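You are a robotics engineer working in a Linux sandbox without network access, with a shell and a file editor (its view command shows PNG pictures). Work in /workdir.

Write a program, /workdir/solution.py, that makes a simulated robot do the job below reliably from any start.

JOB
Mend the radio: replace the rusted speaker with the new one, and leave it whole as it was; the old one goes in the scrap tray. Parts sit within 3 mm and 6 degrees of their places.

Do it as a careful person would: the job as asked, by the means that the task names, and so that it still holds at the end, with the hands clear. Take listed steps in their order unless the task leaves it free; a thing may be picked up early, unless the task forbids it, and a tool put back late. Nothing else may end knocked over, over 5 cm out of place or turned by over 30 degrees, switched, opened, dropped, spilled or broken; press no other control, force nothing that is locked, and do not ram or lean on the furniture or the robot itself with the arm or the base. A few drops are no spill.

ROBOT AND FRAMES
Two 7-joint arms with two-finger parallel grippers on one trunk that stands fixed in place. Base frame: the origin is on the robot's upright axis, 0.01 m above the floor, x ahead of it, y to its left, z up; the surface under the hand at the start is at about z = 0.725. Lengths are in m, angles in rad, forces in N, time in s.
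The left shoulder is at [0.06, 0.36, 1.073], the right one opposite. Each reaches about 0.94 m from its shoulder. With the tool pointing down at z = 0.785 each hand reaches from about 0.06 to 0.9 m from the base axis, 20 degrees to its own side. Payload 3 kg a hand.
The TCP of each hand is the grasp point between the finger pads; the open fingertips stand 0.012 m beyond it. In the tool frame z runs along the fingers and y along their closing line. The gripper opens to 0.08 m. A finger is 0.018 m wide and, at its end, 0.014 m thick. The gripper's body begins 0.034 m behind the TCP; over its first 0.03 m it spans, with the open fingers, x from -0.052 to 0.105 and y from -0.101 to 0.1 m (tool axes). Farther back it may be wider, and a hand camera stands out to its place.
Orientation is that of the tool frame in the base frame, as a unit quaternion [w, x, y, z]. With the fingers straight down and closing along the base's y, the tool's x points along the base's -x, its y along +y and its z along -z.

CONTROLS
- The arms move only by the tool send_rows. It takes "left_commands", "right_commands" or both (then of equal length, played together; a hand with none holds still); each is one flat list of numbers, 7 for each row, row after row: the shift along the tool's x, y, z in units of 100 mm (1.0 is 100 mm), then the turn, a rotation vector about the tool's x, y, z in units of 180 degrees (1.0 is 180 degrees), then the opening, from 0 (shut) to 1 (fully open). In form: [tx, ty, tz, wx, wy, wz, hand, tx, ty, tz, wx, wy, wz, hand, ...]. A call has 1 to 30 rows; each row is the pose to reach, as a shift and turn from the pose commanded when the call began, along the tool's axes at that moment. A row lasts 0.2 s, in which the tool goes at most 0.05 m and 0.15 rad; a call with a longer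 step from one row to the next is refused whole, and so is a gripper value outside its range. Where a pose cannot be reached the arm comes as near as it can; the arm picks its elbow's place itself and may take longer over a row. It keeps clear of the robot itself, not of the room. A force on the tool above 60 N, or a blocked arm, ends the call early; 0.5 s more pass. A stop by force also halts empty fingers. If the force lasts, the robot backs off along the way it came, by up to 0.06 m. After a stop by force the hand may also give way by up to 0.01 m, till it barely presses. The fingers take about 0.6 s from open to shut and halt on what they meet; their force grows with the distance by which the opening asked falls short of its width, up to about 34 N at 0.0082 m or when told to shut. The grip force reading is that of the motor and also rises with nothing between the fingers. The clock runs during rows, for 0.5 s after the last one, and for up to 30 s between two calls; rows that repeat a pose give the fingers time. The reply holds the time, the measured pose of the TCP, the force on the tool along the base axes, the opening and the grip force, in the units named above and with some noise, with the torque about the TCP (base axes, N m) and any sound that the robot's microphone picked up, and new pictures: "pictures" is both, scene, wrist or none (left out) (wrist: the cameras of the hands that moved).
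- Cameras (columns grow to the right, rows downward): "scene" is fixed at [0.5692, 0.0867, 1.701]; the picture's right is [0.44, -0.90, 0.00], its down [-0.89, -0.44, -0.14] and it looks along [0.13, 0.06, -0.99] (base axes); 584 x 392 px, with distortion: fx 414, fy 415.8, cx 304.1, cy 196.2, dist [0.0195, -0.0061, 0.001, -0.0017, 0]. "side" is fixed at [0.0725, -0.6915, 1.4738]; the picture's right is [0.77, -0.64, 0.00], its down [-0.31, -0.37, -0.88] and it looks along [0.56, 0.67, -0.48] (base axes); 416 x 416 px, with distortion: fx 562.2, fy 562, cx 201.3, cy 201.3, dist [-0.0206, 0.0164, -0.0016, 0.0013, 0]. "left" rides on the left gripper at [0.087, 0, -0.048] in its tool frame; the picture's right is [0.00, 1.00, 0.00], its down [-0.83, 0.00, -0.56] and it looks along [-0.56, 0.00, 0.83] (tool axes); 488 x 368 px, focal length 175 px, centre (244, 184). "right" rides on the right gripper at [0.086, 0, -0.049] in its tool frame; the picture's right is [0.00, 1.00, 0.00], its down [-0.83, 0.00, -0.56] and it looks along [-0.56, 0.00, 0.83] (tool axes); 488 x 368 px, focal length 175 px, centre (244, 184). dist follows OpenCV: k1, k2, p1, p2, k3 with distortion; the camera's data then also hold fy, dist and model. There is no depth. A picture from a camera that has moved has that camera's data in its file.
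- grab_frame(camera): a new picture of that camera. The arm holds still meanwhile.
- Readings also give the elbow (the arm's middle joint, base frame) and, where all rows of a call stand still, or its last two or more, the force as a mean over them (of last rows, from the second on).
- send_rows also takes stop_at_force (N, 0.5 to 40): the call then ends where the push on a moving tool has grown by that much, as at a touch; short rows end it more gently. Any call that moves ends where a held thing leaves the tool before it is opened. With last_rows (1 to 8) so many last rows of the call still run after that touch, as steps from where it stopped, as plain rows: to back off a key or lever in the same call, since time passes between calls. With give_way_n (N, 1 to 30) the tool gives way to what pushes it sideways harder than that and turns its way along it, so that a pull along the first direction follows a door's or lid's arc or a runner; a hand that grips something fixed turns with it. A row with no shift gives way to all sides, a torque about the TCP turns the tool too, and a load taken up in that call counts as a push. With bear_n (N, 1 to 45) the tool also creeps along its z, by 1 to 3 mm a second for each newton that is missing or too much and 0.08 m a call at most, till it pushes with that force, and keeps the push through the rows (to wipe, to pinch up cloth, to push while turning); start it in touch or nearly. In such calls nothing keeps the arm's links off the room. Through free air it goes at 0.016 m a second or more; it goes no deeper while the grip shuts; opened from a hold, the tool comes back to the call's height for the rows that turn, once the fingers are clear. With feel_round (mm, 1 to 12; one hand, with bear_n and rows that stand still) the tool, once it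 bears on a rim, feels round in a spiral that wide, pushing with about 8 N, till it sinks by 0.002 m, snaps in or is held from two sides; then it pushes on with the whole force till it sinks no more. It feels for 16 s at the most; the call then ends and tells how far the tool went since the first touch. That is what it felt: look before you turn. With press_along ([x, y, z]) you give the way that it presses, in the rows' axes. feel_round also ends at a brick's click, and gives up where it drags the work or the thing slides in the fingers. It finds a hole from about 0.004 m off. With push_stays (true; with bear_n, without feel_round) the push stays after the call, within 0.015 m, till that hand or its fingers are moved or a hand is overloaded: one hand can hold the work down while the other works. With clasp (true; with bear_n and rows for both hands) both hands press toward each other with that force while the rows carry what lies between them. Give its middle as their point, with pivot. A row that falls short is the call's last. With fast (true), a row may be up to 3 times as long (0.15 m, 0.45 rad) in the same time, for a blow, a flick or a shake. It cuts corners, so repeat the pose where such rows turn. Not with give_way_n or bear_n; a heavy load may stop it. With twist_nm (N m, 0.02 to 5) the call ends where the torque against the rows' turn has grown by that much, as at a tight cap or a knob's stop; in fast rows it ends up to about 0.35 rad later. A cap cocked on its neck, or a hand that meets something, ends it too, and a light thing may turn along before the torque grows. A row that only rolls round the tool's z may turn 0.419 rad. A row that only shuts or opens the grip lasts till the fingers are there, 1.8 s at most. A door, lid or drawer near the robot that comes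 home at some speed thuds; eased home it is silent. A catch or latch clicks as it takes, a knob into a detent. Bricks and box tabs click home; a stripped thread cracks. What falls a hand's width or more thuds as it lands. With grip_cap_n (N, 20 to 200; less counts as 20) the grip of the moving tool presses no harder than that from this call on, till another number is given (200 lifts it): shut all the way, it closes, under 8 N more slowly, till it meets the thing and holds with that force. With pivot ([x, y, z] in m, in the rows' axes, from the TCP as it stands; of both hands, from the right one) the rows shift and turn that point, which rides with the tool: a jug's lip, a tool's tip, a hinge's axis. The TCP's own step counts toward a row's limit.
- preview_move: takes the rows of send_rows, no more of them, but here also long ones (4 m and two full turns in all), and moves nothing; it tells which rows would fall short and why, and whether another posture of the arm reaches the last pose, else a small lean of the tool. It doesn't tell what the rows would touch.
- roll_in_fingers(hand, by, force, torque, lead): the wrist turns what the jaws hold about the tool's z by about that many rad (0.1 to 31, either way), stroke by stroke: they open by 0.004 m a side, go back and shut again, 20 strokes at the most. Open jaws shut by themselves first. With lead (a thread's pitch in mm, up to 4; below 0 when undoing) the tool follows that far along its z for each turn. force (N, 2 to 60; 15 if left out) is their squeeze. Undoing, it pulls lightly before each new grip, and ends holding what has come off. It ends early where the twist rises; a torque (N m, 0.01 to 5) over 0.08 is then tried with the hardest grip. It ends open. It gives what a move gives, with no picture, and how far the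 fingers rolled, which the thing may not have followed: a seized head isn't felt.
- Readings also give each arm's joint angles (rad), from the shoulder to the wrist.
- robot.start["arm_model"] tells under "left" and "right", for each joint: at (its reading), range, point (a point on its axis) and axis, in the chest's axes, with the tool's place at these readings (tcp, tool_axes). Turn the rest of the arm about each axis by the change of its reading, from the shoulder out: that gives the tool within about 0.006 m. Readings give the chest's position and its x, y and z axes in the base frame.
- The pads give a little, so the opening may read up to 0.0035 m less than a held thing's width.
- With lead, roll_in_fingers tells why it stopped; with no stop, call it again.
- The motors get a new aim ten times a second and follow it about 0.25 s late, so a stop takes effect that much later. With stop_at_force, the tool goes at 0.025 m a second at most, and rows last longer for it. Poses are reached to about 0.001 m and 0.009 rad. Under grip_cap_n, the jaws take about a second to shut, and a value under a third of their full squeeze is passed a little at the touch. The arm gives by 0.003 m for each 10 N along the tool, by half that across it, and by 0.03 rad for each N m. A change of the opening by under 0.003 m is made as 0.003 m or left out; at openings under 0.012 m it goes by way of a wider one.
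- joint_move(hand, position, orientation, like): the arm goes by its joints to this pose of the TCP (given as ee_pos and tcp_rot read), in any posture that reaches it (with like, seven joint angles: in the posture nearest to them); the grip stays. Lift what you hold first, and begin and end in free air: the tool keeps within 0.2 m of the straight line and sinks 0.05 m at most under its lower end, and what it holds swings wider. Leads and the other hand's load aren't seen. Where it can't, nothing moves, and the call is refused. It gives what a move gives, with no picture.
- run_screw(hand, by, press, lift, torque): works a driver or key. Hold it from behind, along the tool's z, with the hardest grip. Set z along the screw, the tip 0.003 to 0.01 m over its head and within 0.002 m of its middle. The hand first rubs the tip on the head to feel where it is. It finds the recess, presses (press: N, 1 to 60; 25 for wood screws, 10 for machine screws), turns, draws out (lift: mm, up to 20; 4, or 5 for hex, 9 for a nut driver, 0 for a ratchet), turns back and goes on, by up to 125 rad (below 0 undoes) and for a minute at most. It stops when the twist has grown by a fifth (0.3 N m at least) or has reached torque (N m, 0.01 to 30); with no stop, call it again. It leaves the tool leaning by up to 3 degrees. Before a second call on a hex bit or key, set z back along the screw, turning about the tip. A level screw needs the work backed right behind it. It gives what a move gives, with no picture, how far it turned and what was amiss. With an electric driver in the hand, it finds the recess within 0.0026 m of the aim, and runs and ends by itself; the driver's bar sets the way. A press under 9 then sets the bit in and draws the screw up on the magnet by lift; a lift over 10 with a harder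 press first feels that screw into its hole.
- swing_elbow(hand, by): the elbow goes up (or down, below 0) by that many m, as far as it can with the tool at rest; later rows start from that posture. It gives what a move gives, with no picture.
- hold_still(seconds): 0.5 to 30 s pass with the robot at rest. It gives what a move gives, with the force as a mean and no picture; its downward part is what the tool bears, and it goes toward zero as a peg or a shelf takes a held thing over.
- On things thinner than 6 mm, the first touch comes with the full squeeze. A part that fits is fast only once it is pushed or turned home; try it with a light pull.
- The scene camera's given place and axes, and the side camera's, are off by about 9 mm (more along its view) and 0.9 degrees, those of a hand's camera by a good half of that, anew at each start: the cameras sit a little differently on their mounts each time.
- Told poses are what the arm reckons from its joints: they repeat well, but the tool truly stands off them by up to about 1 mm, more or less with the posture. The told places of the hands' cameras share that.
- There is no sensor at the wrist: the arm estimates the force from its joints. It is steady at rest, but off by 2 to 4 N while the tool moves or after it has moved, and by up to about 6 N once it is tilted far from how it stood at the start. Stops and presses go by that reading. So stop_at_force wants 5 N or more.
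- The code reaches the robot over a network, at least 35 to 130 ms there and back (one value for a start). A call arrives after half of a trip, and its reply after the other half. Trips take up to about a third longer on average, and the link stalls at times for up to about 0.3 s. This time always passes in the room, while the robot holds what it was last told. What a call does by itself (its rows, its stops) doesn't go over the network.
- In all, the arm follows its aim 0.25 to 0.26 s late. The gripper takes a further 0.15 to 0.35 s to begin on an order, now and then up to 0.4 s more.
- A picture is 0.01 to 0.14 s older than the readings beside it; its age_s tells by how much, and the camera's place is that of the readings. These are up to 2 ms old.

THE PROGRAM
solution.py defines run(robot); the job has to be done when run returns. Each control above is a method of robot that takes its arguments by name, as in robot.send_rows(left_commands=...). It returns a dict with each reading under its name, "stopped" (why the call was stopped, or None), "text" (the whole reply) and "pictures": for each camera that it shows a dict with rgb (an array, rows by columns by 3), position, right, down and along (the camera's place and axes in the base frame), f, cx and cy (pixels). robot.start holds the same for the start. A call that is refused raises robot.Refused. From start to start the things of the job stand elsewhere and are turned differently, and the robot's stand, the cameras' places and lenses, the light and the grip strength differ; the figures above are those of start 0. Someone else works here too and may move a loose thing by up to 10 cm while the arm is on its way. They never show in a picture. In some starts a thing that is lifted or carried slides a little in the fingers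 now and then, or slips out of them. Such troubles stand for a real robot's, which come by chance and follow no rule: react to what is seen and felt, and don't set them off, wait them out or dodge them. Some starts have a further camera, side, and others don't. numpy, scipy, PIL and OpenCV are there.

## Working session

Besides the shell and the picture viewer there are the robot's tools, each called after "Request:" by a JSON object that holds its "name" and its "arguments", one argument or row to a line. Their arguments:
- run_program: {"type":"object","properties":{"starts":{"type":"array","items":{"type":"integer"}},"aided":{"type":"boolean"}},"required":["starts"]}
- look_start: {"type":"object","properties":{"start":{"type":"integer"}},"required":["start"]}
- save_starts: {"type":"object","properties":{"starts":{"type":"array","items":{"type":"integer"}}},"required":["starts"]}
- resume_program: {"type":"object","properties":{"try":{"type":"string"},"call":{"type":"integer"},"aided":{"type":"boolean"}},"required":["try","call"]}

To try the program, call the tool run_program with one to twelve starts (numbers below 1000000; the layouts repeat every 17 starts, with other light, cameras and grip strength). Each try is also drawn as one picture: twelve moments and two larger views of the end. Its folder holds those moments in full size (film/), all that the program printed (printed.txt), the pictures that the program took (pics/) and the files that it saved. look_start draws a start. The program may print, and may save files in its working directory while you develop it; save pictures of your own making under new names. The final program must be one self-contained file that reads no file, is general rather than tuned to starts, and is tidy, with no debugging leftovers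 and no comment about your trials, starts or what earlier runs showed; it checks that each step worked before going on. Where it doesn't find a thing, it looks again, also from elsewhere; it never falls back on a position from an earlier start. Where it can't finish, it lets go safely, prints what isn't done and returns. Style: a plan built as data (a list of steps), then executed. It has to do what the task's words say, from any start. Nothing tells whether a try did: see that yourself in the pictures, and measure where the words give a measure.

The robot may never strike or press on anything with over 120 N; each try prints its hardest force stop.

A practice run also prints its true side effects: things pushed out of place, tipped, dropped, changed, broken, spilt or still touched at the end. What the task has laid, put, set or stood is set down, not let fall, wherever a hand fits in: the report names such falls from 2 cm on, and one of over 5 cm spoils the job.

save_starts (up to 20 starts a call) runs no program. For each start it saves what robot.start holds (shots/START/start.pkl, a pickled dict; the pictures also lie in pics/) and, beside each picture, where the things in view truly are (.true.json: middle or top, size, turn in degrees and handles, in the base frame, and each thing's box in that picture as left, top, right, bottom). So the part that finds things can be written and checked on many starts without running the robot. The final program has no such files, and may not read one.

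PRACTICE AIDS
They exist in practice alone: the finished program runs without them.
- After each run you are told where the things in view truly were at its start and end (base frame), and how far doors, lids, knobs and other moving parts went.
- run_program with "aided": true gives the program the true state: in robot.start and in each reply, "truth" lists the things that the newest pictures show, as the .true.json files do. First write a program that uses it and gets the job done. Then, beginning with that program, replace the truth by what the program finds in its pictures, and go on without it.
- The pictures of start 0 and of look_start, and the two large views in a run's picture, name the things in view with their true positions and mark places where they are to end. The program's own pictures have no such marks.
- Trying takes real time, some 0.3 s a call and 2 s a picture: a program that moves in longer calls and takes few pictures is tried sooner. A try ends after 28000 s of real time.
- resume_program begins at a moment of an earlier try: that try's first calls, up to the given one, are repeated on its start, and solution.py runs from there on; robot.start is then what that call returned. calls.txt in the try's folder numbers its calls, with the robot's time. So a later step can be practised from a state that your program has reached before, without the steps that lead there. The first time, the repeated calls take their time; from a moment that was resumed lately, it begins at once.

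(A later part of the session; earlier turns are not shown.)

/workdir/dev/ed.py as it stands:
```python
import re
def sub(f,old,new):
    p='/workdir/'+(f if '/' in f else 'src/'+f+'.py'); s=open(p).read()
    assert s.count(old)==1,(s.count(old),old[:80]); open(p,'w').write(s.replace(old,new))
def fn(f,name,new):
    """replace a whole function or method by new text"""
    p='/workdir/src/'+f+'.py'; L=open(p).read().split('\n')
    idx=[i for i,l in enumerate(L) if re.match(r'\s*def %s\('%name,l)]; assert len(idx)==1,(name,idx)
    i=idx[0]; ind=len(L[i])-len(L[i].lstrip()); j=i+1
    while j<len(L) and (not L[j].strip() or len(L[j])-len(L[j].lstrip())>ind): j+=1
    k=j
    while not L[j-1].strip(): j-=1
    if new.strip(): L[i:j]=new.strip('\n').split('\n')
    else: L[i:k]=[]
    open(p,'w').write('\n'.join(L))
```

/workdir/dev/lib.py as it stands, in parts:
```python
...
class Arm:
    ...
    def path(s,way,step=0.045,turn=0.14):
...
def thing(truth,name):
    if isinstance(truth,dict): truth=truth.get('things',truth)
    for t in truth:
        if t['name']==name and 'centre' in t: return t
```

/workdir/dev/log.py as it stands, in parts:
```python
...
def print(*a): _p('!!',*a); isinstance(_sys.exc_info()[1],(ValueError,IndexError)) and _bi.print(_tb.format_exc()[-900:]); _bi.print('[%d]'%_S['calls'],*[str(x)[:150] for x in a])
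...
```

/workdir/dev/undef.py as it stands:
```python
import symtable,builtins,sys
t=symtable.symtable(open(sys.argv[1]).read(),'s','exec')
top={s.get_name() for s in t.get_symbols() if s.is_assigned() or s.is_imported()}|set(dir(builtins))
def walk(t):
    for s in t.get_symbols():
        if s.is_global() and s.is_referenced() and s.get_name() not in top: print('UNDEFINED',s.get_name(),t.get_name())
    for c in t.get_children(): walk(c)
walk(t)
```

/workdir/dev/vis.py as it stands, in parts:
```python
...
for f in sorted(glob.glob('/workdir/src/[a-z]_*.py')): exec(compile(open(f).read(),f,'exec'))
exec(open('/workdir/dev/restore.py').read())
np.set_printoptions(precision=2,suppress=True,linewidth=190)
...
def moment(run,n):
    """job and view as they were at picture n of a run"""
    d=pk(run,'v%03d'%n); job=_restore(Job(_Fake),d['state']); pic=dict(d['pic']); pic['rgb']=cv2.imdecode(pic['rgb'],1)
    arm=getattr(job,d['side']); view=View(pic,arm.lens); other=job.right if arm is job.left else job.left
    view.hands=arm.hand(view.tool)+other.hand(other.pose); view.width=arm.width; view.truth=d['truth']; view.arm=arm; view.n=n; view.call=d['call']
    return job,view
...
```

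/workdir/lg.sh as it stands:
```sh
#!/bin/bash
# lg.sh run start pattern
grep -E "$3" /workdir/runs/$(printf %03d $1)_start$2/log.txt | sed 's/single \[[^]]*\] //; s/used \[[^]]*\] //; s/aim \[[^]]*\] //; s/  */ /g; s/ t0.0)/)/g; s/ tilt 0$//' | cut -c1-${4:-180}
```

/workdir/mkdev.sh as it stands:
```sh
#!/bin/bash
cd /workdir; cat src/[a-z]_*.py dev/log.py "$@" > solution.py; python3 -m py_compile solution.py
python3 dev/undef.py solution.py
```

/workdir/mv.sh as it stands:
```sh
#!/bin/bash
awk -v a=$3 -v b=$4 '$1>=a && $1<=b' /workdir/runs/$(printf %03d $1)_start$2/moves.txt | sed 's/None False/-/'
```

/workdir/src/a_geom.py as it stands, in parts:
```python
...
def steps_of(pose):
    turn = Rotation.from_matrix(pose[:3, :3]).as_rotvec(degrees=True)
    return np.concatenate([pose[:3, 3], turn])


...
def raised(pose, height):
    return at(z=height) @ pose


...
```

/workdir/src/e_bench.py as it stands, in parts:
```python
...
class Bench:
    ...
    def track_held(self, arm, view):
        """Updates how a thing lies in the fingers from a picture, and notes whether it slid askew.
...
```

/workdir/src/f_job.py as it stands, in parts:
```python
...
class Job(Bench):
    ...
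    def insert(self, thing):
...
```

```bash
cd /workdir && cat src/e_bench.py
```

```text
# ---------------------------------------------------------------- the bench as seen

HEADROOM = 12  # what is carried stays this far above what it passes over


def widen(heights, cells):
    return cv2.dilate(heights, np.ones((2 * cells + 1,) * 2))


class Bench:
    """What lies where, and the ways of finding that out."""

    CELL = 4
    AREA = np.stack(np.meshgrid(np.arange(300, 1100, CELL), np.arange(-600, 1000, CELL),
                                indexing='ij'), -1)

    def __init__(self, robot):
        self.robot = robot
        self.left, self.right = Arm(robot, 'left', self.note), Arm(robot, 'right', self.note)
        self.table = TABLE_HEIGHT
        self.bare = np.zeros(self.AREA.shape[:2], bool)
        self.things = {}
        self.places = {}  # kept free for these things
        self.misses = Counter()  # by what was tried and with which thing
        self.random = np.random.default_rng(0)
        self.snapped = SNAP_FITS
        self.radio = self.tray = None

    # -- the model

    def home(self, name):
        """The pose of a part in the radio's frame."""
        return at(0, *np.multiply(PARTS[name].home, self.radio.scale))

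    def seat(self, name):
        """Where a thing belongs; a part that fits over another is shifted with that."""
        if name == 'radio':
            return self.things['holder'].pose
        part, shift = PARTS[name], (0, 0)
        if part.hugs and self.things[part.base].carrier is self.radio:
            shift = np.clip((self.things[part.base].offset - self.home(part.base))[:2, 3], -1.3, 1.3)
        return self.radio.pose @ at(*shift) @ self.home(name)

    def assembly(self, names):
        """The shape of the housing with these parts in it."""
        solids = list(HOUSING.solids)
        for name in names:
            shift = [0, *PARTS[name].home]
            solids += [solid._replace(low=solid.low + shift, high=solid.high + shift)
                       for solid in PARTS[name].shape.solids]
        return Shape(*solids)

    def count_snaps(self, change):
        self.snapped = SNAP_FITS[:max(len(self.snapped) + change, 0)]
        self.radio.shape = self.assembly(self.snapped)

    def note(self, reply):
        """Takes in the readings and the sounds: a snap fit snaps as it shuts and pops as it opens."""
        self.left.read(reply)
        self.right.read(reply)
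        for sound in re.findall('snap|pop', ''.join(re.findall('heard.*', reply['text']))):
            self.count_snaps(1 if sound == 'snap' else -1)

    def whole(self, thing):
        """A thing as it looks with the loose parts that lie in it."""
        if thing is not self.radio or 'chassis' in self.snapped:
            return thing
        names = [name for name in PARTS if self.things[name].carrier is thing]
        return Thing(self.assembly(names), thing.pose, thing.scale, thing.name)

    def others(self, *left_out):
        return [thing for thing in self.things.values()
                if thing not in left_out and thing.name not in self.snapped]

    def standing(self, *left_out):
        """The things on the table, without those left out and whatever rides on them or an arm."""
        away = [*left_out, self.held_by(self.left), self.held_by(self.right)]
        return [thing for thing in self.others(*away) if not (thing.carrier and thing.carrier in away)]

    def other(self, arm):
        return self.right if arm is self.left else self.left

    def held_by(self, arm):
        return next((thing for thing in self.things.values() if thing.carrier is arm), None)

    def lose(self, thing, why):
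        """Gives up on where a loose thing was thought to be."""
        thing.lost = True
        raise Trouble(why)

    def cells(self, points):
        index = np.round((points[..., :2] - self.AREA[0, 0]) / self.CELL).astype(int)
        return tuple(np.moveaxis(np.clip(index, 0, np.array(self.bare.shape) - 1), -1, 0))

    def plane(self, height=0):
        return np.dstack([self.AREA, np.full(self.bare.shape, self.table + height)])

    def relief(self, things):
        """A map of how high these things stand above the table."""
        heights = np.zeros(self.bare.shape, np.float32)
        blocks = [carry(thing.frame, corners_of(solid)) for thing in things
                  for solid in thing.shape.solids]
        for corners in sorted(blocks, key=lambda corners: corners[:, 2].max()):
            hull = cv2.convexHull(np.int32(np.transpose(self.cells(corners)[::-1])))
            cv2.fillConvexPoly(heights, hull, corners[:, 2].max() - self.table)
        return heights

    def blobs(self, mask, smallest):
        """The connected areas of a map that cover so many square millimetres, largest first."""
        _, labels, stats, _ = cv2.connectedComponentsWithStats(np.uint8(mask))
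        areas = stats[:, cv2.CC_STAT_AREA] * self.CELL ** 2
        return [self.AREA[labels == k] for k in np.argsort(-areas) if k and areas[k] >= smallest]

    def table_top(self):
        hull = cv2.convexHull(np.int32(np.transpose(self.cells(self.blobs(self.bare, 0)[0])[::-1])))
        return cv2.fillConvexPoly(np.zeros(self.bare.shape, np.uint8), hull, 1)

    def room(self, free):
        """A map of how far it is to the nearest place that isn't free."""
        return self.CELL * cv2.distanceTransform(np.uint8(free), cv2.DIST_L2, 5)

    def obstacles(self, *left_out):
        """A map of heights that also counts the places kept free, and takes unknown things as steep."""
        kept = [self.things[name].moved_to(pose) for name, pose in self.places.items()
                if self.things[name] not in left_out]
        known = widen(self.relief(self.standing()), 3) > 0
        unknown = ~self.bare & ~known & (self.table_top().cumsum(0) > 2)
        guess = 1.5 * self.room(unknown) + 10 * unknown
        return np.maximum(self.relief(self.standing(*left_out) + kept), np.float32(guess))

    # -- getting about

    def clearing(self, tools, points, heights):
        """For each tool pose: the height at which these points on the tool pass over a map of heights."""
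        swept = carry(tools, points)
        lack = widen(heights, 4)[self.cells(swept)] + self.table + HEADROOM - swept[..., 2]
        return tools[..., 2, 3] + lack.max(-1)

    def low_way(self, arm, straight):
        """The way for a load: bent round high things and the table's edge, and close over the rest."""
        held = self.held_by(arm)
        load = carry(inv(arm.pose), held.points)
        bulges = lattice((150, 30), (150, 30), None, None, None, None)[:, None] - np.eye(4)
        ways = straight + np.sin(np.linspace(0, np.pi, len(straight)))[:, None, None] * bulges
        points, obstacles = np.concatenate([hand_points(arm.width), load]), self.obstacles(held)
        least = np.array([self.clearing(way, points, obstacles) for way in ways])
        least[:, [0, -1]] = np.maximum(least[:, [0, -1]], straight[[0, -1], 2, 3])
        strides = norm(np.gradient(ways[..., :2, 3], axis=1), axis=2)
        gone = strides.cumsum(1)
        ways[..., 2, 3] = (least[:, None] - np.abs(gone[:, None] - gone[..., None])).max(2)
        brink = np.clip(50 - self.room(self.table_top()), 0, 40)[self.cells(carry(ways, load))].max(2)
        risk = ways[..., 2, 3] - self.table - 15 + 3 * brink + 50 * np.maximum(10 - arm.spare_reach(ways), 0)
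        return ways[(strides * risk).sum(1).argmin()]

    def travel(self, arm, goal, opening=None):
        """Takes a hand to a pose, over whatever stands between."""
        if abs(arm.joints[0]) > 1.9 or arm.joints[1] > 1.55:
            self.stand_by(arm)
        if abs(yaw_of(goal) - yaw_of(arm.aim)) > 170:
            self.travel(arm, arm.within_reach(at(*arm.aim[:2, 3], self.table + 110) @ pointing_down()))
        distance, angle = apart(arm.aim, goal)
        shares = np.linspace(0, 1, int(max(distance / 18, angle / 7)) + 2)
        straight = np.array([between(arm.aim, goal, share) for share in shares])
        if self.held_by(arm):
            arm.move(*self.low_way(arm, straight), goal, step=30, rest=1)
        else:
            points = hand_points(max(arm.width, opening or 0))
            cruise = self.clearing(straight, points, self.relief(self.standing())).max() + 10
            up, over = (raised(pose, max(cruise - pose[2, 3], 0)) for pose in (arm.aim, goal))
            arm.move(up, over, goal, opening=opening, rest=1)
        if apart(arm.pose, goal)[0] > 4:
            arm.aim = arm.pose
            arm.move(goal, rest=1)

    def stand_by(self, arm):
        goal = at(620, 480 * arm.sign, self.table + 220) @ pointing_down(-45 * arm.sign)
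        if apart(arm.aim, goal)[0] > 20:
            arm.move(raised(arm.aim, max(0, self.table + 140 - arm.aim[2, 3])), goal)
            with suppress(self.robot.Refused):
                arm.unwind()

    def look(self, arm):
        picture = self.robot.grab_frame(camera=arm.side)['pictures'][arm.side]
        if not arm.lens:
            self.measure_lens(arm, picture)
        view = View(picture, arm.lens)
        other = self.other(arm)
        view.hands = arm.hand(view.tool) + other.hand(other.pose)
        view.width = arm.width
        self.bare |= view.colour_at('table', self.plane()) == 1
        return view

    def look_at(self, arm, target, distance, yaw=0, elevation=88):
        """A picture from that far off the target, looking toward yaw and down by the elevation.

        Where the arm doesn't reach that far, it looks less steeply.
        """
        for down in range(elevation, 49, -2):
            tool = pointing_down(yaw, CAMERA_ELEVATION - down)
            eye = target - (at(yaw=yaw) @ motion([0, 0, 0, 0, down, 0]))[:3, 0] * distance
            goal = at(*eye - tool[:3, :3] @ CAMERA_PLACE) @ tool
            if arm.spare_reach(goal) > 25:
                break
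        self.stand_by(self.other(arm))
        self.travel(arm, arm.within_reach(goal), None if self.held_by(arm) else 80)
        return self.look(arm)

    # -- calibration

    def measure_lens(self, arm, picture):
        """Finds from the fingers in its picture how a camera sits, and what it shows as white."""
        lens = Lens(inv(arm.pose) @ told_pose(picture))
        view, edges = View(picture, lens), finger_outline(arm.width)
        frames = lattice((15, 1), (15, 1), (27, 1.5), None, None, None) @ inv(lens.mount)
        frame = frames[in_batches(lambda some: view.edge_score(some, edges), frames).argmax()]
        steps, (share,) = fit([(view, edges)], lambda steps: [motion(steps) @ frame],
                              (3, 3, 3, 0, 0.5, 0.5))
        if share < 0.6:
            raise Trouble(f'the {arm.side} fingers do not show in their camera')
        lens.error = inv(motion(steps) @ frame @ lens.mount)
        spots = [(9, side * (arm.width / 2 + y), z) for side in (1, -1) for y, z in FINGER_WHITE]
        columns, rows = np.round(view.project(carry(view.tool, np.array(spots)))).astype(int).T
        lens.white = np.median(picture['rgb'][rows, columns], 0)
        arm.lens = lens

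    def measure_table(self):
        """Finds the table's height by touching a bare place of it."""
        arm = self.left
        handy = LOOKOUTS.mean(0) - (80, 0)
        merit = np.minimum(self.room(self.bare), 80) - 0.1 * norm(self.AREA - handy, axis=2)
        x, y = self.AREA.reshape(-1, 2)[merit.argmax()]
        above = at(x, y, self.table + 45) @ pointing_down()
        arm.move(raised(above, 150), raised(above, 50), opening=0)
        if arm.move(above, step=5, touch=9) or not arm.rise(-60, step=4, touch=7):
            raise Trouble('the table is not where it seemed')
        self.table = arm.pose[2, 3] - fingertip_depth(0)
        arm.rise(150)

    def measure_radio(self, directions):
        """Fits the radio's pose and size, and the left camera's seat, to views from all round."""
        radio, lens, views = self.radio, self.left.lens, []
        for yaw, elevation in directions:
            middle = (radio.pose @ at(0, 10, 40))[:3, 3]
            view = self.look_at(self.left, middle, 150, yaw_of(radio.pose) + yaw, elevation)
            views.append(view)
        poses = radio.pose @ lattice((9, 1), (9, 1), None, None, None, (3, 1.5))
        trials = [Thing(radio.shape, radio.pose, radio.scale * k) for k in (0.94, 0.97, 1, 1.03, 1.06)]
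        merit = [sum(scores(view, trial, view.hands, poses) for view in views) for trial in trials]
        size, place = np.unravel_index(np.argmax(merit), np.shape(merit))
        radio.scale = trials[size].scale
        radio.put(poses[place])

        def to_cameras(steps):
            error = lens.error @ motion(steps[:6])
            frame = radio.pose @ motion(steps[6:12]) @ np.diag([radio.scale + steps[12]] * 3 + [1])
            return ([inv(view.told @ error) @ frame for view in views]
                    + [inv(lens.mount @ error)] * len(views))

        for _ in range(2):
            holder = self.things.get('holder') or Thing(HOLDER, radio.pose, radio.scale)
            radio.sightings = [(view, outline(radio, view.eye, [holder, *view.hands])) for view in views]
            fingers = [(view, finger_outline(view.width)) for view in views]
            steps, shares = fit(radio.sightings + fingers, to_cameras,
                                (2, 2, 2, 0.7, 0.7, 0.7, 3, 3, 0, 0, 0, 2, 0.03))
            lens.error = lens.error @ motion(steps[:6])
            radio.put(radio.pose @ motion(steps[6:12]))
            radio.scale += steps[12]
        if np.mean(shares[:len(views)]) < 0.45:
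            raise Trouble('the radio does not look as it should')
        return views

    # -- finding things

    def spot(self, thing, view, poses):
        """The best match of a thing in a picture among widely spread poses, or None."""
        others = [other for other in self.others(thing) if other.carrier is not thing] + view.hands
        thing, found = self.whole(thing), []
        above = thing.moved_to(np.eye(4))
        spots = patches(above, np.array([0, 0, 1e4]))
        frames = inv(view.camera) @ poses @ above.frame
        merit = in_batches(lambda some: view.colour_score(some, spots), frames)
        near = lattice((8, 1.6), (8, 1.6), None, None, None, None if thing.shape.round else (8, 2))
        while len(found) < 6 and merit.max(initial=0) > 0.35:
            pose = poses[merit.argmax()]
            found.append(match(view, thing.moved_to(pose), others, pose, near, (3, 3, 1, 0, 0, 3)))
            alike = (norm(poses[:, :3, 3] - pose[:3, 3], axis=1) < 20) & (poses[:, :3, 1] @ pose[:3, 1] > 0.9)
            merit[alike] = 0
        return max((one for one in found if quality(one) > 1.38), key=quality, default=None)

    def likely_poses(self, view, colour, height, yaws, floor=0):
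        """Upright poses wherever that colour shows at that height over the table."""
        shows = view.colour_at(colour, self.plane(height)) * self.table_top() == 1
        shows &= norm(self.AREA - view.eye[:2], axis=2) < 1.3 * (view.eye[2] - self.table)
        steps = [(x, y, self.table + floor, 0, 0, yaw)
                 for x, y in self.AREA[::2, ::2][shows[::2, ::2]] for yaw in yaws]
        return motion(steps) if steps else np.zeros((0, 4, 4))

    def find_radio(self, views):
        """Looks closely wherever the clip's orange shows beside the holder's blue."""
        merit = 1
        for colour, height in (('blue', 8), ('orange', 62)):
            shows = sum(view.colour_at(colour, self.plane(height)) == 1 for view in views)
            merit = merit * cv2.GaussianBlur(np.float32(shows), (0, 0), 10)
        for yaw in (0, -40, 0):
            x, y = self.AREA.reshape(-1, 2)[merit.argmax()]
            view = self.look_at(self.left, np.array([x, y, self.table + 40]), 210, yaw, 68)
            poses = self.likely_poses(view, 'orange', 62, range(0, 360, 10), HOLDER_FLOOR) @ at(y=-35)
            trials = [Thing(self.assembly(self.snapped), np.eye(4), size, 'radio')
                      for size in np.arange(0.86, 1.15, 0.04)]
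            found = [(one, trial) for trial in trials for one in [self.spot(trial, view, poses)] if one]
            if found:
                one, trial = max(found, key=lambda pair: quality(pair[0]))
                return trial.moved_to(level(one.pose, self.table + HOLDER_FLOOR))
            if yaw:
                merit[norm(self.AREA - (x, y), axis=2) < 100] = 0
        raise Trouble('the radio is not to be seen')

    def find_tray(self, views):
        """Notes where the tray is, by the first picture that shows it whole."""
        for view in views:
            red = np.uint8(view.colour_at('red', self.plane()) * view.colour_at('red', self.plane(TRAY_RIM)))
            for blob in self.blobs(cv2.morphologyEx(red, cv2.MORPH_CLOSE, np.ones((3, 3))), 4000):
                (x, y), sides, yaw = cv2.minAreaRect(np.float32(blob))
                if min(sides) > 65 and max(sides) < 150:
                    shape = tray_shape(*np.divide(sides, 2) + 3)
                    self.things['tray'] = self.tray = Thing(shape, at(x, y, self.table, yaw), name='tray')
                    return
        raise Trouble('the scrap tray is not to be seen')

    def lookouts(self, near=None):
        """Views from above: first of a place, then of the table round it."""
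        places = LOOKOUTS if near is None else [near, *sorted(LOOKOUTS, key=lambda place: norm(place - near))]
        for x, y in places:
            yield self.look_at(self.left, np.array([x, y, self.table]), 260, elevation=74)

    def check_tray(self, view):
        spots = patches(self.tray, view.eye, self.others(self.tray) + view.hands)
        shifts = lattice((40, 5), (40, 5), None, None, None, None)
        merit = view.colour_score(inv(view.camera) @ shifts @ self.tray.frame, spots)
        if merit.max() < 0.3 or norm(shifts[merit.argmax(), :2, 3]) > 19:
            self.lose(self.tray, 'the scrap tray is not where it was')

    def search_places(self, thing, overviews):
        """Where to look for a thing: where it was last, then what stands out in views from above."""
        if not overviews:
            yield (thing.pose @ thing.middle)[:3, 3]
        yield from Search(self, thing, overviews or list(self.lookouts())).places(LOOKOUTS.mean(0), 600)

    def find(self, thing, overviews=()):
        """Finds how a thing lies, wherever and whichever way up, from three sides."""
        for place in self.search_places(thing, overviews):
            for _ in range(2):
                place = np.array([*place[:2], self.table + 20])
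                views = [self.look_at(self.left, place, 180, yaw, elevation)
                         for yaw, elevation in ((-55, 62), (0, 86), (55, 62))]
                if not (self.radio.lost or self.radio.carrier) and norm(self.radio.pose[:3, 3] - place) < 160:
                    self.track(self.radio, views[1])
                pose = Search(self, thing, views).best_lie(place)
                if pose is None or all(mistaken(view, thing.moved_to(pose), self.others(thing) + view.hands)
                                       for view in views):
                    break
                before, place = place, (pose @ thing.middle)[:3, 3]
                if norm((place - before)[:2]) < 60:
                    turned = thing.shape.symmetric and pose[:3, 1] @ thing.pose[:3, 1] < 0
                    thing.put(pose @ at(yaw=180 * turned))
                    return thing.touch()
        raise Trouble(f'the {thing.name} is not to be seen')

    def track(self, thing, view, leeway=12):
        """Updates the pose of a resting thing from a picture; tells whether it was there."""
        others = self.others(thing) + view.hands
        turn = None if thing.shape.round else (leeway / 2, 1.5)
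        spread = (3, 3, 0.15, 0, 0, 0 if thing.shape.round else 3)
        found = match(view, thing, others, thing.pose,
                      lattice((leeway, 1.5), (leeway, 1.5), None, None, None, turn), spread, 3)
        if quality(found) < 1.6 and not thing.carrier:
            poses = thing.pose @ lattice((112, 8), (112, 8), None, None, None, turn and (30, 10))
            free = self.relief(self.standing(thing))[self.cells(poses[:, :3, 3])] == 0
            moved = self.spot(thing, view, poses[free])
            if moved and quality(moved) > quality(found) + 0.1:
                found, thing.sightings = moved, []
        if thing.sightings:
            unmoved = refine(view, thing, others, thing.pose, spread, thing.sightings)
            if believable(unmoved) and unmoved.edges > found.edges - 0.2:
                found = unmoved
            else:
                thing.sightings = []
        if not believable(found) or mistaken(view, thing.moved_to(found.pose), others):
            return False
        found = refine(view, thing.moved_to(found.pose), others, found.pose, spread, thing.sightings)
        thing.sightings = [found.sighting, *thing.sightings[:2]]
        thing.put(raised(found.pose, thing.pose[2, 3] - found.pose[2, 3]), thing.carrier)
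        return True

    def track_held(self, arm, view):
        """Updates how a thing lies in the fingers from a picture, and notes whether it slid askew.

        The more often it has been gripped anew for that, the clearer the sign has to be.
        """
        thing = self.held_by(arm)
        seen, others = thing.moved_to(view.tool @ thing.offset), self.standing() + view.hands
        found = refine(view, seen, others, view.tool, (0.4, 0.4, 0.2, 0.1, 0.15, 0))
        slid = match(view, seen, others, view.tool,
                     lattice((12, 1.2), None, (12, 1.2), None, (20, 2), None), (1, 0.3, 1, 0.2, 2, 0))
        doubt = 0.15 + 0.07 * self.misses['hold', thing.name]
        if slid.edges > found.edges + doubt and max(apart(slid.pose, seen.pose)) > 1.5:
            along, _, deeper, _, pitch, _ = steps_of(inv(view.tool) @ slid.pose @ inv(thing.offset))
            found, thing.askew = slid, np.any(np.abs([along, deeper, pitch]) > (7, 1.5, 1.5))
            self.misses['hold', thing.name] += thing.askew
        thing.offset = inv(view.tool) @ found.pose
```

```bash
cd /workdir && cat > tmp/e.py <<'E'
import sys; sys.path.insert(0,'/workdir/dev')
from ed import *
sub('e_bench',"""            self.misses['hold', thing.name] += thing.askew
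        thing.offset""","""        elif found.edges < 0.45 - doubt:  # nothing fits; what slides, slides down
            found, thing.askew = found._replace(pose=raised(found.pose, -8)), True
        self.misses['hold', thing.name] += thing.askew
        thing.offset""")
E
python3 tmp/e.py; ./mkdev.sh; cd dev; python3 - <<'E'
from vis import *
for r,n in (((70,277),72),((70,277),80)):
    job,view=moment(r,n); job.track_held(job.left,view); print(job.radio.askew,steps_of(job.radio.offset),job.misses)
E
```

```text
True [  16.85    0.04   42.4  -124.2  -124.2     6.48] Counter({('hold', 'radio'): 1})
False [  16.7    -0.29   34.4  -124.38 -124.38    6.08] Counter({('hold', 'radio'): 0})
```

Request:
{"name": "run_program", "arguments": {
  "starts": [285,286,287,288,289,290,291,292],
  "aided": true
}}

```text
start 285: the program ran to its end; ended at 705 s after 421 calls; force stops 0; side effects: none; picture: runs/071_start285/film.png
truly, at the start (base frame, m): new speaker middle [0.861, -0.05, 0.738], turned -109.0 degrees; radio chassis middle [0.822, 0.173, 0.782], turned -96.0 degrees; flat battery pack middle [0.819, 0.147, 0.784], turned -96.0 degrees; belt clip middle [0.826, 0.209, 0.8], turned -96.0 degrees; scrap tray top [0.746, 0.402, 0.735], turned -96.0 degrees; scrap tray middle [0.746, 0.402, 0.742], turned -96.0 degrees; log book middle [0.595, -0.296, 0.74], turned -92.0 degrees; radio housing middle [0.827, 0.228, 0.77], turned -96.0 degrees
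truly, at the end (base frame, m): new speaker middle [0.819, 0.142, 0.749], turned -111.0 degrees; radio chassis middle [0.823, 0.173, 0.782], turned -96.0 degrees; flat battery pack middle [0.82, 0.148, 0.784], turned -96.0 degrees; belt clip middle [0.826, 0.21, 0.8], turned -96.0 degrees; rusted speaker middle [0.746, 0.401, 0.742], turned -90.0 degrees; scrap tray top [0.746, 0.402, 0.735], turned -96.0 degrees; scrap tray middle [0.746, 0.402, 0.742], turned -96.0 degrees; yellow t-shirt middle [0.77, -0.444, 0.735], its own corners (two of the hem, then the upper outer ends) [[1.01, -0.19, 0.732], [0.956, -0.685, 0.732], [0.606, -0.796, 0.734], [0.948, -0.165, 0.734]], the middle of its top edge [0.893, -0.546, 0.737], 61% lying open; log book middle [0.595, -0.296, 0.74], turned -92.0 degrees; radio housing middle [0.827, 0.228, 0.77], turned -96.0 degrees; torch middle [0.747, -0.795, 0.774], turned -96.0 degrees; earpiece case middle [0.827, -0.794, 0.743], turned -96.0 degrees
[421] The radio is mended.
calls 421 pics 75 sim 705 real 527

start 286: the program ran to its end; ended at 694 s after 425 calls; force stops 0; side effects: none; picture: runs/071_start286/film.png
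truly, at the start (base frame, m): new speaker middle [0.641, 0.07, 0.75], turned -82.0 degrees; radio chassis middle [0.786, 0.219, 0.795], turned -92.0 degrees; flat battery pack middle [0.785, 0.193, 0.797], turned -92.0 degrees; belt clip middle [0.788, 0.256, 0.813], turned -92.0 degrees; scrap tray top [0.695, 0.443, 0.747], turned -92.0 degrees; log book middle [0.593, -0.264, 0.752], turned -88.0 degrees
truly, at the end (base frame, m): new speaker middle [0.786, 0.187, 0.762], turned -77.0 degrees; radio chassis middle [0.787, 0.219, 0.795], turned -92.0 degrees; flat battery pack middle [0.786, 0.193, 0.797], turned -92.0 degrees; belt clip middle [0.788, 0.256, 0.813], turned -92.0 degrees; rusted speaker middle [0.696, 0.44, 0.754], turned -90.0 degrees; scrap tray top [0.695, 0.443, 0.747], turned -92.0 degrees; scrap tray middle [0.695, 0.443, 0.755], turned -92.0 degrees; yellow t-shirt middle [0.777, -0.4, 0.748], its own corners (two of the hem, then the upper outer ends) [[0.999, -0.13, 0.745], [0.979, -0.627, 0.745], [0.639, -0.762, 0.746], [0.936, -0.109, 0.746]], the middle of its top edge [0.907, -0.493, 0.749], 61% lying open; log book middle [0.593, -0.264, 0.752], turned -88.0 degrees; radio housing middle [0.787, 0.275, 0.783], turned -92.0 degrees; torch middle [0.779, -0.751, 0.786], turned -92.0 degrees; earpiece case middle [0.859, -0.745, 0.755], turned -92.0 degrees
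[425] The radio is mended.
calls 425 pics 75 sim 694 real 527

start 287: the program ran to its end; ended at 629 s after 372 calls; force stops 5, the hardest at 68 N; side effects: mend case was pushed out of place; mend chassis is still touched; picture: runs/071_start287/film.png
truly, at the start (base frame, m): new speaker middle [0.735, -0.078, 0.741], turned -118.0 degrees; radio chassis middle [0.815, 0.149, 0.781], turned -96.0 degrees; flat battery pack middle [0.813, 0.126, 0.783], turned -96.0 degrees; belt clip middle [0.819, 0.183, 0.797], turned -96.0 degrees; scrap tray top [0.739, 0.379, 0.738], turned -96.0 degrees; log book middle [0.589, -0.319, 0.743], turned -92.0 degrees; scrap tray middle [0.739, 0.379, 0.745], turned -96.0 degrees
truly, at the end (base frame, m): new speaker middle [0.596, -0.128, 0.741], turned -118.0 degrees; circuit board middle [0.692, 0.084, 0.756], turned -96.0 degrees; shield can middle [0.692, 0.084, 0.757], turned -96.0 degrees; radio chassis middle [0.614, -0.485, 0.963], turned -135.0 degrees; flat battery pack middle [0.676, -0.056, 0.742], turned -96.0 degrees; belt clip middle [0.621, 0.185, 0.74], turned -96.0 degrees; scrap tray top [0.739, 0.379, 0.738], turned -96.0 degrees; yellow t-shirt middle [0.764, -0.468, 0.739], its own corners (two of the hem, then the upper outer ends) [[1.003, -0.213, 0.736], [0.95, -0.708, 0.736], [0.601, -0.82, 0.737], [0.942, -0.188, 0.737]], the middle of its top edge [0.888, -0.569, 0.74], 61% lying open; log book middle [0.589, -0.319, 0.743], turned -92.0 degrees; scrap tray middle [0.739, 0.379, 0.745], turned -96.0 degrees; torch middle [0.742, -0.818, 0.783], turned -96.0 degrees; radio housing middle [0.697, 0.135, 0.762], turned -96.0 degrees; earpiece case middle [0.823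, -0.817, 0.746], turned -96.0 degrees
[176] take out chassis: stopped in row 5 (right hand): the held thing left the tool; the commanded pose is now the measured one
[177] take out chassis: stopped in row 7 (right hand): the force on the tool passed its limit at 62 N (the readings are from after the stop); the commanded 
[179] take out chassis: stopped in row 12 (right hand): the force on the tool passed its limit at 66 N (the readings are from after the stop); the commanded
[181] take out chassis: stopped in row 9 (right hand): the force on the tool passed its limit at 68 N (the readings are from after the stop); the commanded 
[183] take out chassis: stopped in row 9 (right hand): the force on the tool passed its limit at 66 N (the readings are from after the stop); the commanded 
[185] take out chassis: stopped in row 11 (left hand): the force on the tool passed its limit at 66 N (the readings are from after the stop); the commanded 
[240] take out chassis: the chassis is not to be seen
[280] take out chassis: the chassis is not to be seen
[320] take out chassis: the chassis is not to be seen
[369] take out chassis: the chassis is not to be seen
[372] Not done: take out chassis, take out can, take out board, take out ring, scrap old speaker, put in new speaker, put in ring, put in board, put in can,
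calls 372 pics 117 sim 629 real 547

start 288: the program ran to its end; ended at 704 s after 408 calls; force stops 0; side effects: none; picture: runs/071_start288/film.png
truly, at the start (base frame, m): new speaker middle [0.709, 0.02, 0.74], turned -65.0 degrees; radio chassis middle [0.774, 0.253, 0.784], turned -89.0 degrees; flat battery pack middle [0.774, 0.228, 0.786], turned -89.0 degrees; belt clip middle [0.774, 0.29, 0.801], turned -89.0 degrees; scrap tray top [0.671, 0.472, 0.737], turned -89.0 degrees; log book middle [0.605, -0.239, 0.741], turned -85.0 degrees; scrap tray middle [0.671, 0.472, 0.745], turned -89.0 degrees
truly, at the end (base frame, m): new speaker middle [0.775, 0.223, 0.751], turned -63.0 degrees; radio chassis middle [0.774, 0.254, 0.784], turned -89.0 degrees; flat battery pack middle [0.775, 0.229, 0.786], turned -89.0 degrees; belt clip middle [0.773, 0.29, 0.801], turned -89.0 degrees; rusted speaker middle [0.67, 0.469, 0.744], turned -95.0 degrees; scrap tray top [0.671, 0.472, 0.737], turned -89.0 degrees; scrap tray middle [0.671, 0.472, 0.745], turned -89.0 degrees; radio housing middle [0.772, 0.308, 0.772], turned -89.0 degrees; yellow t-shirt middle [0.796, -0.365, 0.738], its own corners (two of the hem, then the upper outer ends) [[1.004, -0.084, 0.735], [1.01, -0.582, 0.735], [0.676, -0.734, 0.736], [0.94, -0.066, 0.736]], the middle of its top edge [0.931, -0.451, 0.739], 61% lying open; log book middle [0.605, -0.239, 0.741], turned -85.0 degrees; torch middle [0.816, -0.716, 0.78], turned -89.0 degrees; earpiece case middle [0.896, -0.705, 0.744], turned -89.0 degrees
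[408] The radio is mended.
calls 408 pics 72 sim 704 real 534

start 289: the program ran to its end; ended at 1233 s after 680 calls; force stops 0; side effects: none; picture: runs/071_start289/film.png
truly, at the start (base frame, m): new speaker middle [0.674, 0.047, 0.732], turned -121.0 degrees; radio chassis middle [0.806, 0.1, 0.772], turned -100.0 degrees; flat battery pack middle [0.802, 0.077, 0.774], turned -100.0 degrees; belt clip middle [0.813, 0.133, 0.787], turned -100.0 degrees; scrap tray top [0.748, 0.334, 0.729], turned -100.0 degrees; log book middle [0.546, -0.35, 0.734], turned -96.0 degrees; scrap tray middle [0.748, 0.334, 0.736], turned -100.0 degrees; radio housing middle [0.814, 0.149, 0.761], turned -100.0 degrees
truly, at the end (base frame, m): new speaker middle [0.802, 0.072, 0.742], turned -122.0 degrees; radio chassis middle [0.807, 0.101, 0.772], turned -100.0 degrees; flat battery pack middle [0.803, 0.078, 0.773], turned -100.0 degrees; belt clip middle [0.813, 0.133, 0.787], turned -100.0 degrees; rusted speaker middle [0.747, 0.333, 0.735], turned -90.0 degrees; scrap tray top [0.749, 0.334, 0.729], turned -100.0 degrees; yellow t-shirt middle [0.709, -0.511, 0.73], its own corners (two of the hem, then the upper outer ends) [[0.967, -0.276, 0.727], [0.876, -0.765, 0.727], [0.52, -0.85, 0.728], [0.908, -0.246, 0.728]], the middle of its top edge [0.824, -0.622, 0.731], 61% lying open; log book middle [0.546, -0.35, 0.734], turned -96.0 degrees; scrap tray middle [0.749, 0.334, 0.736], turned -100.0 degrees; torch middle [0.66, -0.859, 0.769], turned -100.0 degrees; radio housing middle [0.814, 0.15, 0.761], turned -100.0 degrees
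[120] take out battery: the load slipped in the right hand
[121] take out battery: stopped in row 1 (right hand): the held thing left the tool; the commanded pose is now the measured one
[177] take out chassis: the load slipped in the left hand
[190] take out chassis: the load slipped in the left hand
[203] take out chassis: the load slipped in the left hand
[347] lower_into ring False touch at [ 0.57  0.07  8.28  0.01 -0.03  0.27]
[368] put in board: the load slipped in the left hand
[375] DRAG board
[385] DRAG board
[395] DRAG board
[405] DRAG board
[437] put in board: the board is not to be seen
[449] put in board: the fingers missed the board
[488] HANDOVER board
[592] lower_into chassis False touch at [ 0.78 -0.58  6.21 -0.78 -0.18 -0.09]
[680] The radio is mended.
calls 680 pics 149 sim 1233 real 879

start 290: the program ran to its end; ended at 748 s after 451 calls; force stops 0; side effects: none; picture: runs/071_start290/film.png
truly, at the start (base frame, m): new speaker middle [0.667, 0.008, 0.735], turned -93.0 degrees; radio chassis middle [0.81, 0.152, 0.775], turned -96.0 degrees; flat battery pack middle [0.808, 0.129, 0.776], turned -96.0 degrees; belt clip middle [0.813, 0.184, 0.79], turned -96.0 degrees; scrap tray top [0.732, 0.38, 0.733], turned -96.0 degrees; scrap tray middle [0.732, 0.38, 0.741], turned -96.0 degrees; log book middle [0.587, -0.319, 0.738], turned -92.0 degrees
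truly, at the end (base frame, m): new speaker middle [0.808, 0.124, 0.745], turned -98.0 degrees; radio chassis middle [0.811, 0.152, 0.775], turned -96.0 degrees; flat battery pack middle [0.808, 0.129, 0.776], turned -96.0 degrees; belt clip middle [0.813, 0.184, 0.79], turned -96.0 degrees; rusted speaker middle [0.733, 0.378, 0.739], turned -90.0 degrees; scrap tray top [0.732, 0.38, 0.733], turned -96.0 degrees; scrap tray middle [0.732, 0.38, 0.741], turned -96.0 degrees; yellow t-shirt middle [0.763, -0.466, 0.734], its own corners (two of the hem, then the upper outer ends) [[1.001, -0.209, 0.731], [0.951, -0.705, 0.731], [0.603, -0.819, 0.732], [0.94, -0.185, 0.732]], the middle of its top edge [0.888, -0.566, 0.735], 61% lying open; log book middle [0.587, -0.319, 0.738], turned -92.0 degrees; radio housing middle [0.814, 0.2, 0.764], turned -96.0 degrees
[319] put in chassis: the load slipped in the left hand
[342] lower_into chassis False touch at [ 0.34 -0.26  2.88 -0.64  0.06 -0.19]
[348] lower_into chassis False touch at [ 1.46 -0.71  2.19 -0.48 -0.1   0.05]
[451] The radio is mended.
calls 451 pics 85 sim 748 real 547

start 291: the program ran to its end; ended at 838 s after 531 calls; force stops 0; side effects: none; picture: runs/071_start291/film.png
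truly, at the start (base frame, m): new speaker middle [0.824, -0.044, 0.743], turned -110.0 degrees; radio chassis middle [0.807, 0.122, 0.784], turned -99.0 degrees; flat battery pack middle [0.803, 0.098, 0.786], turned -99.0 degrees; belt clip middle [0.812, 0.156, 0.8], turned -99.0 degrees; scrap tray top [0.742, 0.355, 0.74], turned -99.0 degrees; scrap tray middle [0.742, 0.355, 0.747], turned -99.0 degrees; log book middle [0.558, -0.335, 0.745], turned -95.0 degrees; radio housing middle [0.814, 0.173, 0.773], turned -99.0 degrees; yellow t-shirt middle [0.725, -0.492, 0.741], its own corners (two of the hem, then the upper outer ends) [[0.977, -0.249, 0.738], [0.899, -0.741, 0.738], [0.545, -0.835, 0.739], [0.917, -0.221, 0.739]], the middle of its top edge [0.843, -0.599, 0.742], 61% lying open
truly, at the end (base frame, m): new speaker middle [0.802, 0.092, 0.753], turned -107.0 degrees; radio chassis middle [0.807, 0.121, 0.784], turned -99.0 degrees; flat battery pack middle [0.803, 0.098, 0.786], turned -100.0 degrees; belt clip middle [0.813, 0.155, 0.8], turned -99.0 degrees; rusted speaker middle [0.742, 0.353, 0.747], turned -90.0 degrees; scrap tray top [0.744, 0.355, 0.74], turned -99.0 degrees; yellow t-shirt middle [0.725, -0.492, 0.741], its own corners (two of the hem, then the upper outer ends) [[0.977, -0.249, 0.738], [0.899, -0.741, 0.738], [0.545, -0.835, 0.739], [0.917, -0.221, 0.739]], the middle of its top edge [0.843, -0.599, 0.742], 61% lying open; log book middle [0.558, -0.335, 0.745], turned -95.0 degrees; scrap tray middle [0.744, 0.355, 0.747], turned -99.0 degrees; torch middle [0.685, -0.841, 0.784], turned -99.0 degrees; radio housing middle [0.814, 0.172, 0.773], turned -99.0 degrees; earpiece case middle [0.766, -0.843, 0.749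], turned -99.0 degrees
[37] still v16 new speaker False e0.01 c-0.00 TRUE d[97.  18.3 -0.3] yaw+0.0 tilt 0
[253] take out ring: a finger met something beside the ring
[266] take out ring: a finger met something beside the ring
[281] take out ring: a finger met something beside the ring
[531] The radio is mended.
calls 531 pics 100 sim 838 real 626

start 292: the program ran to its end; ended at 695 s after 423 calls; force stops 0; side effects: none; picture: runs/071_start292/film.png
truly, at the start (base frame, m): new speaker middle [0.706, -0.091, 0.734], turned -126.0 degrees; radio chassis middle [0.815, 0.115, 0.776], turned -98.0 degrees; flat battery pack middle [0.811, 0.091, 0.778], turned -98.0 degrees; belt clip middle [0.82, 0.15, 0.793], turned -98.0 degrees; scrap tray top [0.748, 0.347, 0.732], turned -98.0 degrees; log book middle [0.57, -0.344, 0.737], turned -94.0 degrees; scrap tray middle [0.748, 0.347, 0.739], turned -98.0 degrees; radio housing middle [0.821, 0.167, 0.765], turned -98.0 degrees
truly, at the end (base frame, m): new speaker middle [0.811, 0.086, 0.745], turned -127.0 degrees; radio chassis middle [0.815, 0.116, 0.776], turned -98.0 degrees; flat battery pack middle [0.812, 0.091, 0.778], turned -99.0 degrees; belt clip middle [0.82, 0.15, 0.793], turned -99.0 degrees; rusted speaker middle [0.747, 0.344, 0.738], turned -77.0 degrees; scrap tray top [0.749, 0.347, 0.732], turned -98.0 degrees; yellow t-shirt middle [0.739, -0.5, 0.732], its own corners (two of the hem, then the upper outer ends) [[0.989, -0.255, 0.729], [0.916, -0.747, 0.729], [0.562, -0.845, 0.73], [0.928, -0.227, 0.73]], the middle of its top edge [0.859, -0.606, 0.734], 61% lying open; log book middle [0.57, -0.344, 0.737], turned -94.0 degrees; scrap tray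 middle [0.749, 0.347, 0.739], turned -98.0 degrees; torch middle [0.703, -0.849, 0.771], turned -98.0 degrees; radio housing middle [0.822, 0.168, 0.765], turned -98.0 degrees
[423] The radio is mended.
calls 423 pics 76 sim 695 real 513
```

```bash
cd /workdir && ./mv.sh 71 287 156 190 | sed 's/ j .*//; s/aim ([^)]*) //' | cut -c1-150; awk '$1>=170 && $1<=186' runs/071_start287/log.txt | grep text | cut -c1-130; grep "radio (" runs/071_start287/log.txt | grep " s " | cut -c1-60
```

```text
156 left rise 6 7 False pose (697.3 130.8 786.8 y-95.9 t35.9) F -0 -2 0.3 w 41.0
157 left open_to 2 - pose (697.3 130.8 786.9 y-95.9 t35.9) F -0 -2 0.5 w 25.9
158 right strain 4 - pose (694.8 97.6 785.8 y83.8 t35.9) F -2 -2 11.1 w 54.4
159 right strain 2 - pose (694.8 97.7 785.8 y83.9 t36.0) F -3 -2 13.0 w 54.4
160 left strain 1 - pose (697.3 131.0 786.9 y-95.9 t35.8) F 2 -2 -4.1 w 25.9 | (694.8 97.8 785.8 y83.9 t36.0) F -3 -2 13
161 right strain 3 - pose (694.9 97.8 785.7 y83.9 t36.1) F -3 -1 19.7 w 54.4
162 left strain 1 - pose (697.3 131.1 786.9 y-95.9 t35.8) F 3 -1 -10.5 w 25.9 | (694.9 97.8 785.7 y83.9 t36.0) F -4 -2 20
163 right strain 3 - pose (694.9 97.8 785.6 y83.9 t36.1) F -6 -3 27.2 w 54.4 | (697.4 131.1 786.9 y-95.9 t35.8) F 3 -1 -11
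164 right strain 2 - pose (695.0 97.9 785.5 y84.0 t36.1) F -6 -4 30.6 w 54.4 | (697.4 131.2 786.9 y-95.9 t35.8) F 3 -1 -11
165 left strain 1 - pose (697.4 131.2 786.9 y-95.9 t35.8) F 5 -1 -15.5 w 25.9 | (695.0 98.0 785.5 y84.0 t36.1) F -6 -4 31
166 right strain 3 - pose (695.0 98.0 785.5 y84.0 t36.2) F -4 -3 35.0 w 54.4 | (697.4 131.3 786.9 y-95.9 t35.8) F 4 -1 -16
167 right strain 2 - pose (694.9 98.3 785.4 y84.0 t36.2) F -6 -4 38.4 w 54.4 | (697.7 131.5 787.0 y-95.7 t35.8) F 5 -1 -16
168 left strain 1 - pose (697.7 131.5 787.0 y-95.7 t35.8) F 5 -0 -22.3 w 25.9 | (694.9 98.3 785.4 y84.0 t36.2) F -6 -4 39
169 right strain 3 - pose (694.9 98.3 785.3 y84.1 t36.4) F -5 -3 44.6 w 54.4 | (697.7 131.6 787.0 y-95.9 t35.8) F 5 -0 -22
170 right strain 2 - pose (694.8 98.4 785.3 y84.0 t36.5) F -5 -5 48.1 w 54.4 | (697.7 131.6 787.0 y-95.9 t35.8) F 5 -0 -23
171 left strain 1 - pose (697.6 131.7 787.1 y-95.9 t35.7) F 5 -2 -26.6 w 25.9 | (694.8 98.5 785.3 y84.0 t36.5) F -5 -5 48
172 right strain 2 - pose (694.8 98.6 785.3 y84.0 t36.5) F -5 -5 50.1 w 54.4 | (697.6 131.9 787.0 y-95.9 t35.7) F 5 -1 -27
173 left strain 1 - pose (697.6 131.9 787.1 y-95.9 t35.7) F 4 -0 -30.6 w 25.9 | (694.8 98.7 785.3 y84.0 t36.5) F -6 -5 50
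174 left strain 1 - pose (698.2 131.7 793.6 y-96.1 t35.3) F -6 0 -5.8 w 25.9 | (695.0 99.0 785.5 y84.0 t36.6) F 1 -1 42
175 left pull_off 2 - pose (697.9 130.8 798.2 y-96.0 t36.2) F -0 -0 3.2 w 25.9 | (695.1 99.0 785.3 y83.7 t37.0) F -2 -2 48
178 right rise 5 - pose (692.6 90.3 830.8 y82.3 t32.6) F 13 1 -41.1 w 53.6 | (696.7 124.1 837.6 y-97.5 t41.1) F -15 -2 39
180 right rise 2 - pose (681.1 114.4 842.1 y82.6 t33.0) F 6 -2 -20.4 w 53.6 | (685.3 148.8 847.4 y-97.6 t42.6) F -6 -0 20
182 right rise 2 - pose (672.3 133.1 841.9 y82.2 t32.4) F 5 -0 -18.9 w 53.6 | (676.9 168.1 845.0 y-98.0 t44.6) F -4 0 19
184 right rise 3 - pose (664.1 149.5 841.1 y81.8 t31.8) F 7 -1 -23.9 w 53.6 | (668.8 184.8 842.9 y-98.5 t46.1) F -8 -1 20
186 left open_to 2 - pose (663.2 200.2 834.4 y-98.6 t44.8) F -5 -3 0.1 w 25.9
187 left rise 21 7 True pose (662.8 199.9 830.5 y-98.7 t45.1) F -4 -2 1.6 w 25.9
188 left open_to 2 - pose (663.2 200.0 830.8 y-98.5 t45.1) F -3 -2 0.3 w 33.8
189 left rise 3 - pose (663.4 200.0 854.5 y-98.5 t45.1) F -1 -2 0.8 w 33.8
190 right rise 3 - pose (657.7 164.4 850.7 y81.5 t31.9) F 1 -2 -2.2 w 53.6
 174       text: ['heard: pop']
 176       text: ['stopped in row 5 (right hand): the held thing left the tool; the commanded pose is now the measured one']
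 177      text: ['stopped in row 7 (right hand): the force on the tool passed its limit at 62 N (the readings are from after the s
 179       text: ['stopped in row 12 (right hand): the force on the tool passed its limit at 66 N (the readings are from after the
 181       text: ['stopped in row 9 (right hand): the force on the tool passed its limit at 68 N (the readings are from after the 
 183       text: ['stopped in row 9 (right hand): the force on the tool passed its limit at 66 N (the readings are from after the 
 185       text: ['stopped in row 11 (left hand): the force on the tool passed its limit at 66 N (the readings are from after the 
  25  radio (815.5 150.0 742.3 y-6.3 t0.0) s 0.9442 lens [ 0
  72  radio (692.3 87.5 734.3 y-6.6 t0.0) s 0.9449 lens [ 0.
```

```bash
cd /workdir && f() { ./mv.sh 71 $1 $2 $3 | sed 's/ j .*//; s/aim ([^)]*) //; s/| ([^)]*)/|/' | cut -c1-110; }; f 289 116 124; echo; f 289 171 180; echo; f 289 186 191; f 289 212 220; grep -E "POP|grasp (chassis|battery)" runs/071_start289/log.txt | cut -c1-120;  ./lg.sh 71 289 'radio .* s ' 60
```

```text
116 right strain 1 - pose (692.9 95.9 778.8 y80.2 t41.0) F 4 -2 -11.5 w 53.1 | F -4 1 22
117 left strain 2 - pose (698.2 121.3 788.9 y-100.0 t40.1) F -5 2 26.3 w 0.0 | F 4 -2 -12
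118 right strain 1 - pose (692.9 95.3 778.9 y80.2 t41.0) F 4 -2 -15.7 w 53.1 | F -5 0 27
119 left strain 3 - pose (698.0 120.6 788.8 y-100.0 t40.1) F -5 0 32.7 w 0.0 | F 4 -2 -16
122 left rise 6 - pose (699.2 126.3 822.8 y-99.0 t38.6) F 17 3 -55.1 w 0.0 | F -18 -5 52
123 right rise 6 - pose (694.8 94.7 846.3 y80.4 t41.3) F 0 -3 -1.2 w 0.0
124 right stand_by 15 - pose (620.2 -478.9 946.4 y44.9 t0.1) F 0 -1 -1.0 w 0.0

171 left strain 1 - pose (701.4 132.8 783.1 y-99.7 t36.0) F -7 -8 -27.4 w 26.4 | F 5 4 44
172 left pull_off 3 - pose (701.8 132.5 789.1 y-99.6 t36.2) F 2 -0 6.7 w 25.9 | F 2 -3 47
173 right pull_off 6 - pose (695.4 100.5 777.7 y80.1 t36.4) F -0 -1 -2.9 w 51.2
174 right open_to 2 - pose (695.4 100.5 777.8 y80.1 t36.4) F -0 -1 -3.0 w 60.1
175 right advance 6 - pose (691.9 80.4 805.9 y80.1 t36.4) F 0 -2 -3.3 w 60.1
176 right stand_by 15 - pose (621.5 -478.7 945.8 y45.0 t0.3) F 0 -2 -1.8 w 60.1
178 left rise 4 - pose (699.8 132.8 845.3 y-99.5 t35.9) F -0 -0 -0.4 w 0.0
179 left travel 11 - pose (691.5 90.1 848.1 y-55.1 t6.0) F -1 -1 0.5 w 79.9

186 left close_on 11 9 False pose (695.3 111.5 800.6 y-100.0 t1.1) F -0 -1 1.1 w 39.9
187 left advance 5 7 False pose (695.6 111.8 788.3 y-100.0 t1.1) F -1 -1 1.0 w 39.9
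188 left open_to 2 - pose (695.5 111.8 788.3 y-100.0 t1.1) F -1 -1 1.0 w 25.7
189 left rise 8 - pose (695.6 112.0 819.1 y-100.0 t1.1) F -1 -1 -1.8 w 25.7
191 left rise 5 - pose (659.0 30.1 846.4 y-100.0 t7.6) F -0 -1 -1.9 w 0.0
212 left travel 6 - pose (640.8 41.4 789.2 y-10.2 t26.0) F -1 -1 0.1 w 79.9
214 left travel 10 - pose (734.0 41.5 847.7 y-55.1 t6.1) F -1 -2 0.0 w 79.9
216 left travel 10 - pose (736.1 39.1 848.1 y0.1 t7.9) F -0 0 0.9 w 79.9
218 left travel 10 - pose (733.6 36.5 848.2 y55.1 t6.1) F -1 -0 0.2 w 79.9
220 left travel 12 - pose (731.3 72.6 848.6 y-8.8 t12.0) F -1 -1 -0.6 w 49.0
  91  POP clip -3.0
 111   grasp battery right (34, 4.7, 58, 90, 41) dw -1.4 off [-0.35 -0.54  0.05]
 131  grasp battery left (0, 5, 58, -90, 0) dw -1.4 off [ 0.02 -0.46 -0.21]
 152   grasp chassis left (49, 7, 28, -90, 36) dw -0.4 off [ 0.32 -0.27 -0.19]
 584  grasp chassis left (30.5, 7.2, 28, -90, 0) dw -0.6 off [-0.26 -0.62  0.44]
 619  grasp battery left (0, 5, 58, -90, 0) dw -1.4 off [-0.36  0.01 -0.1 ]
 25 radio (806.6 99.9 734.0 y-10.5) s 0.9371 lens [ 3.88 2.9
 69 radio (691.6 87.7 726.0 y-10.1) s 0.9398 lens [ 3.03 3.0
```

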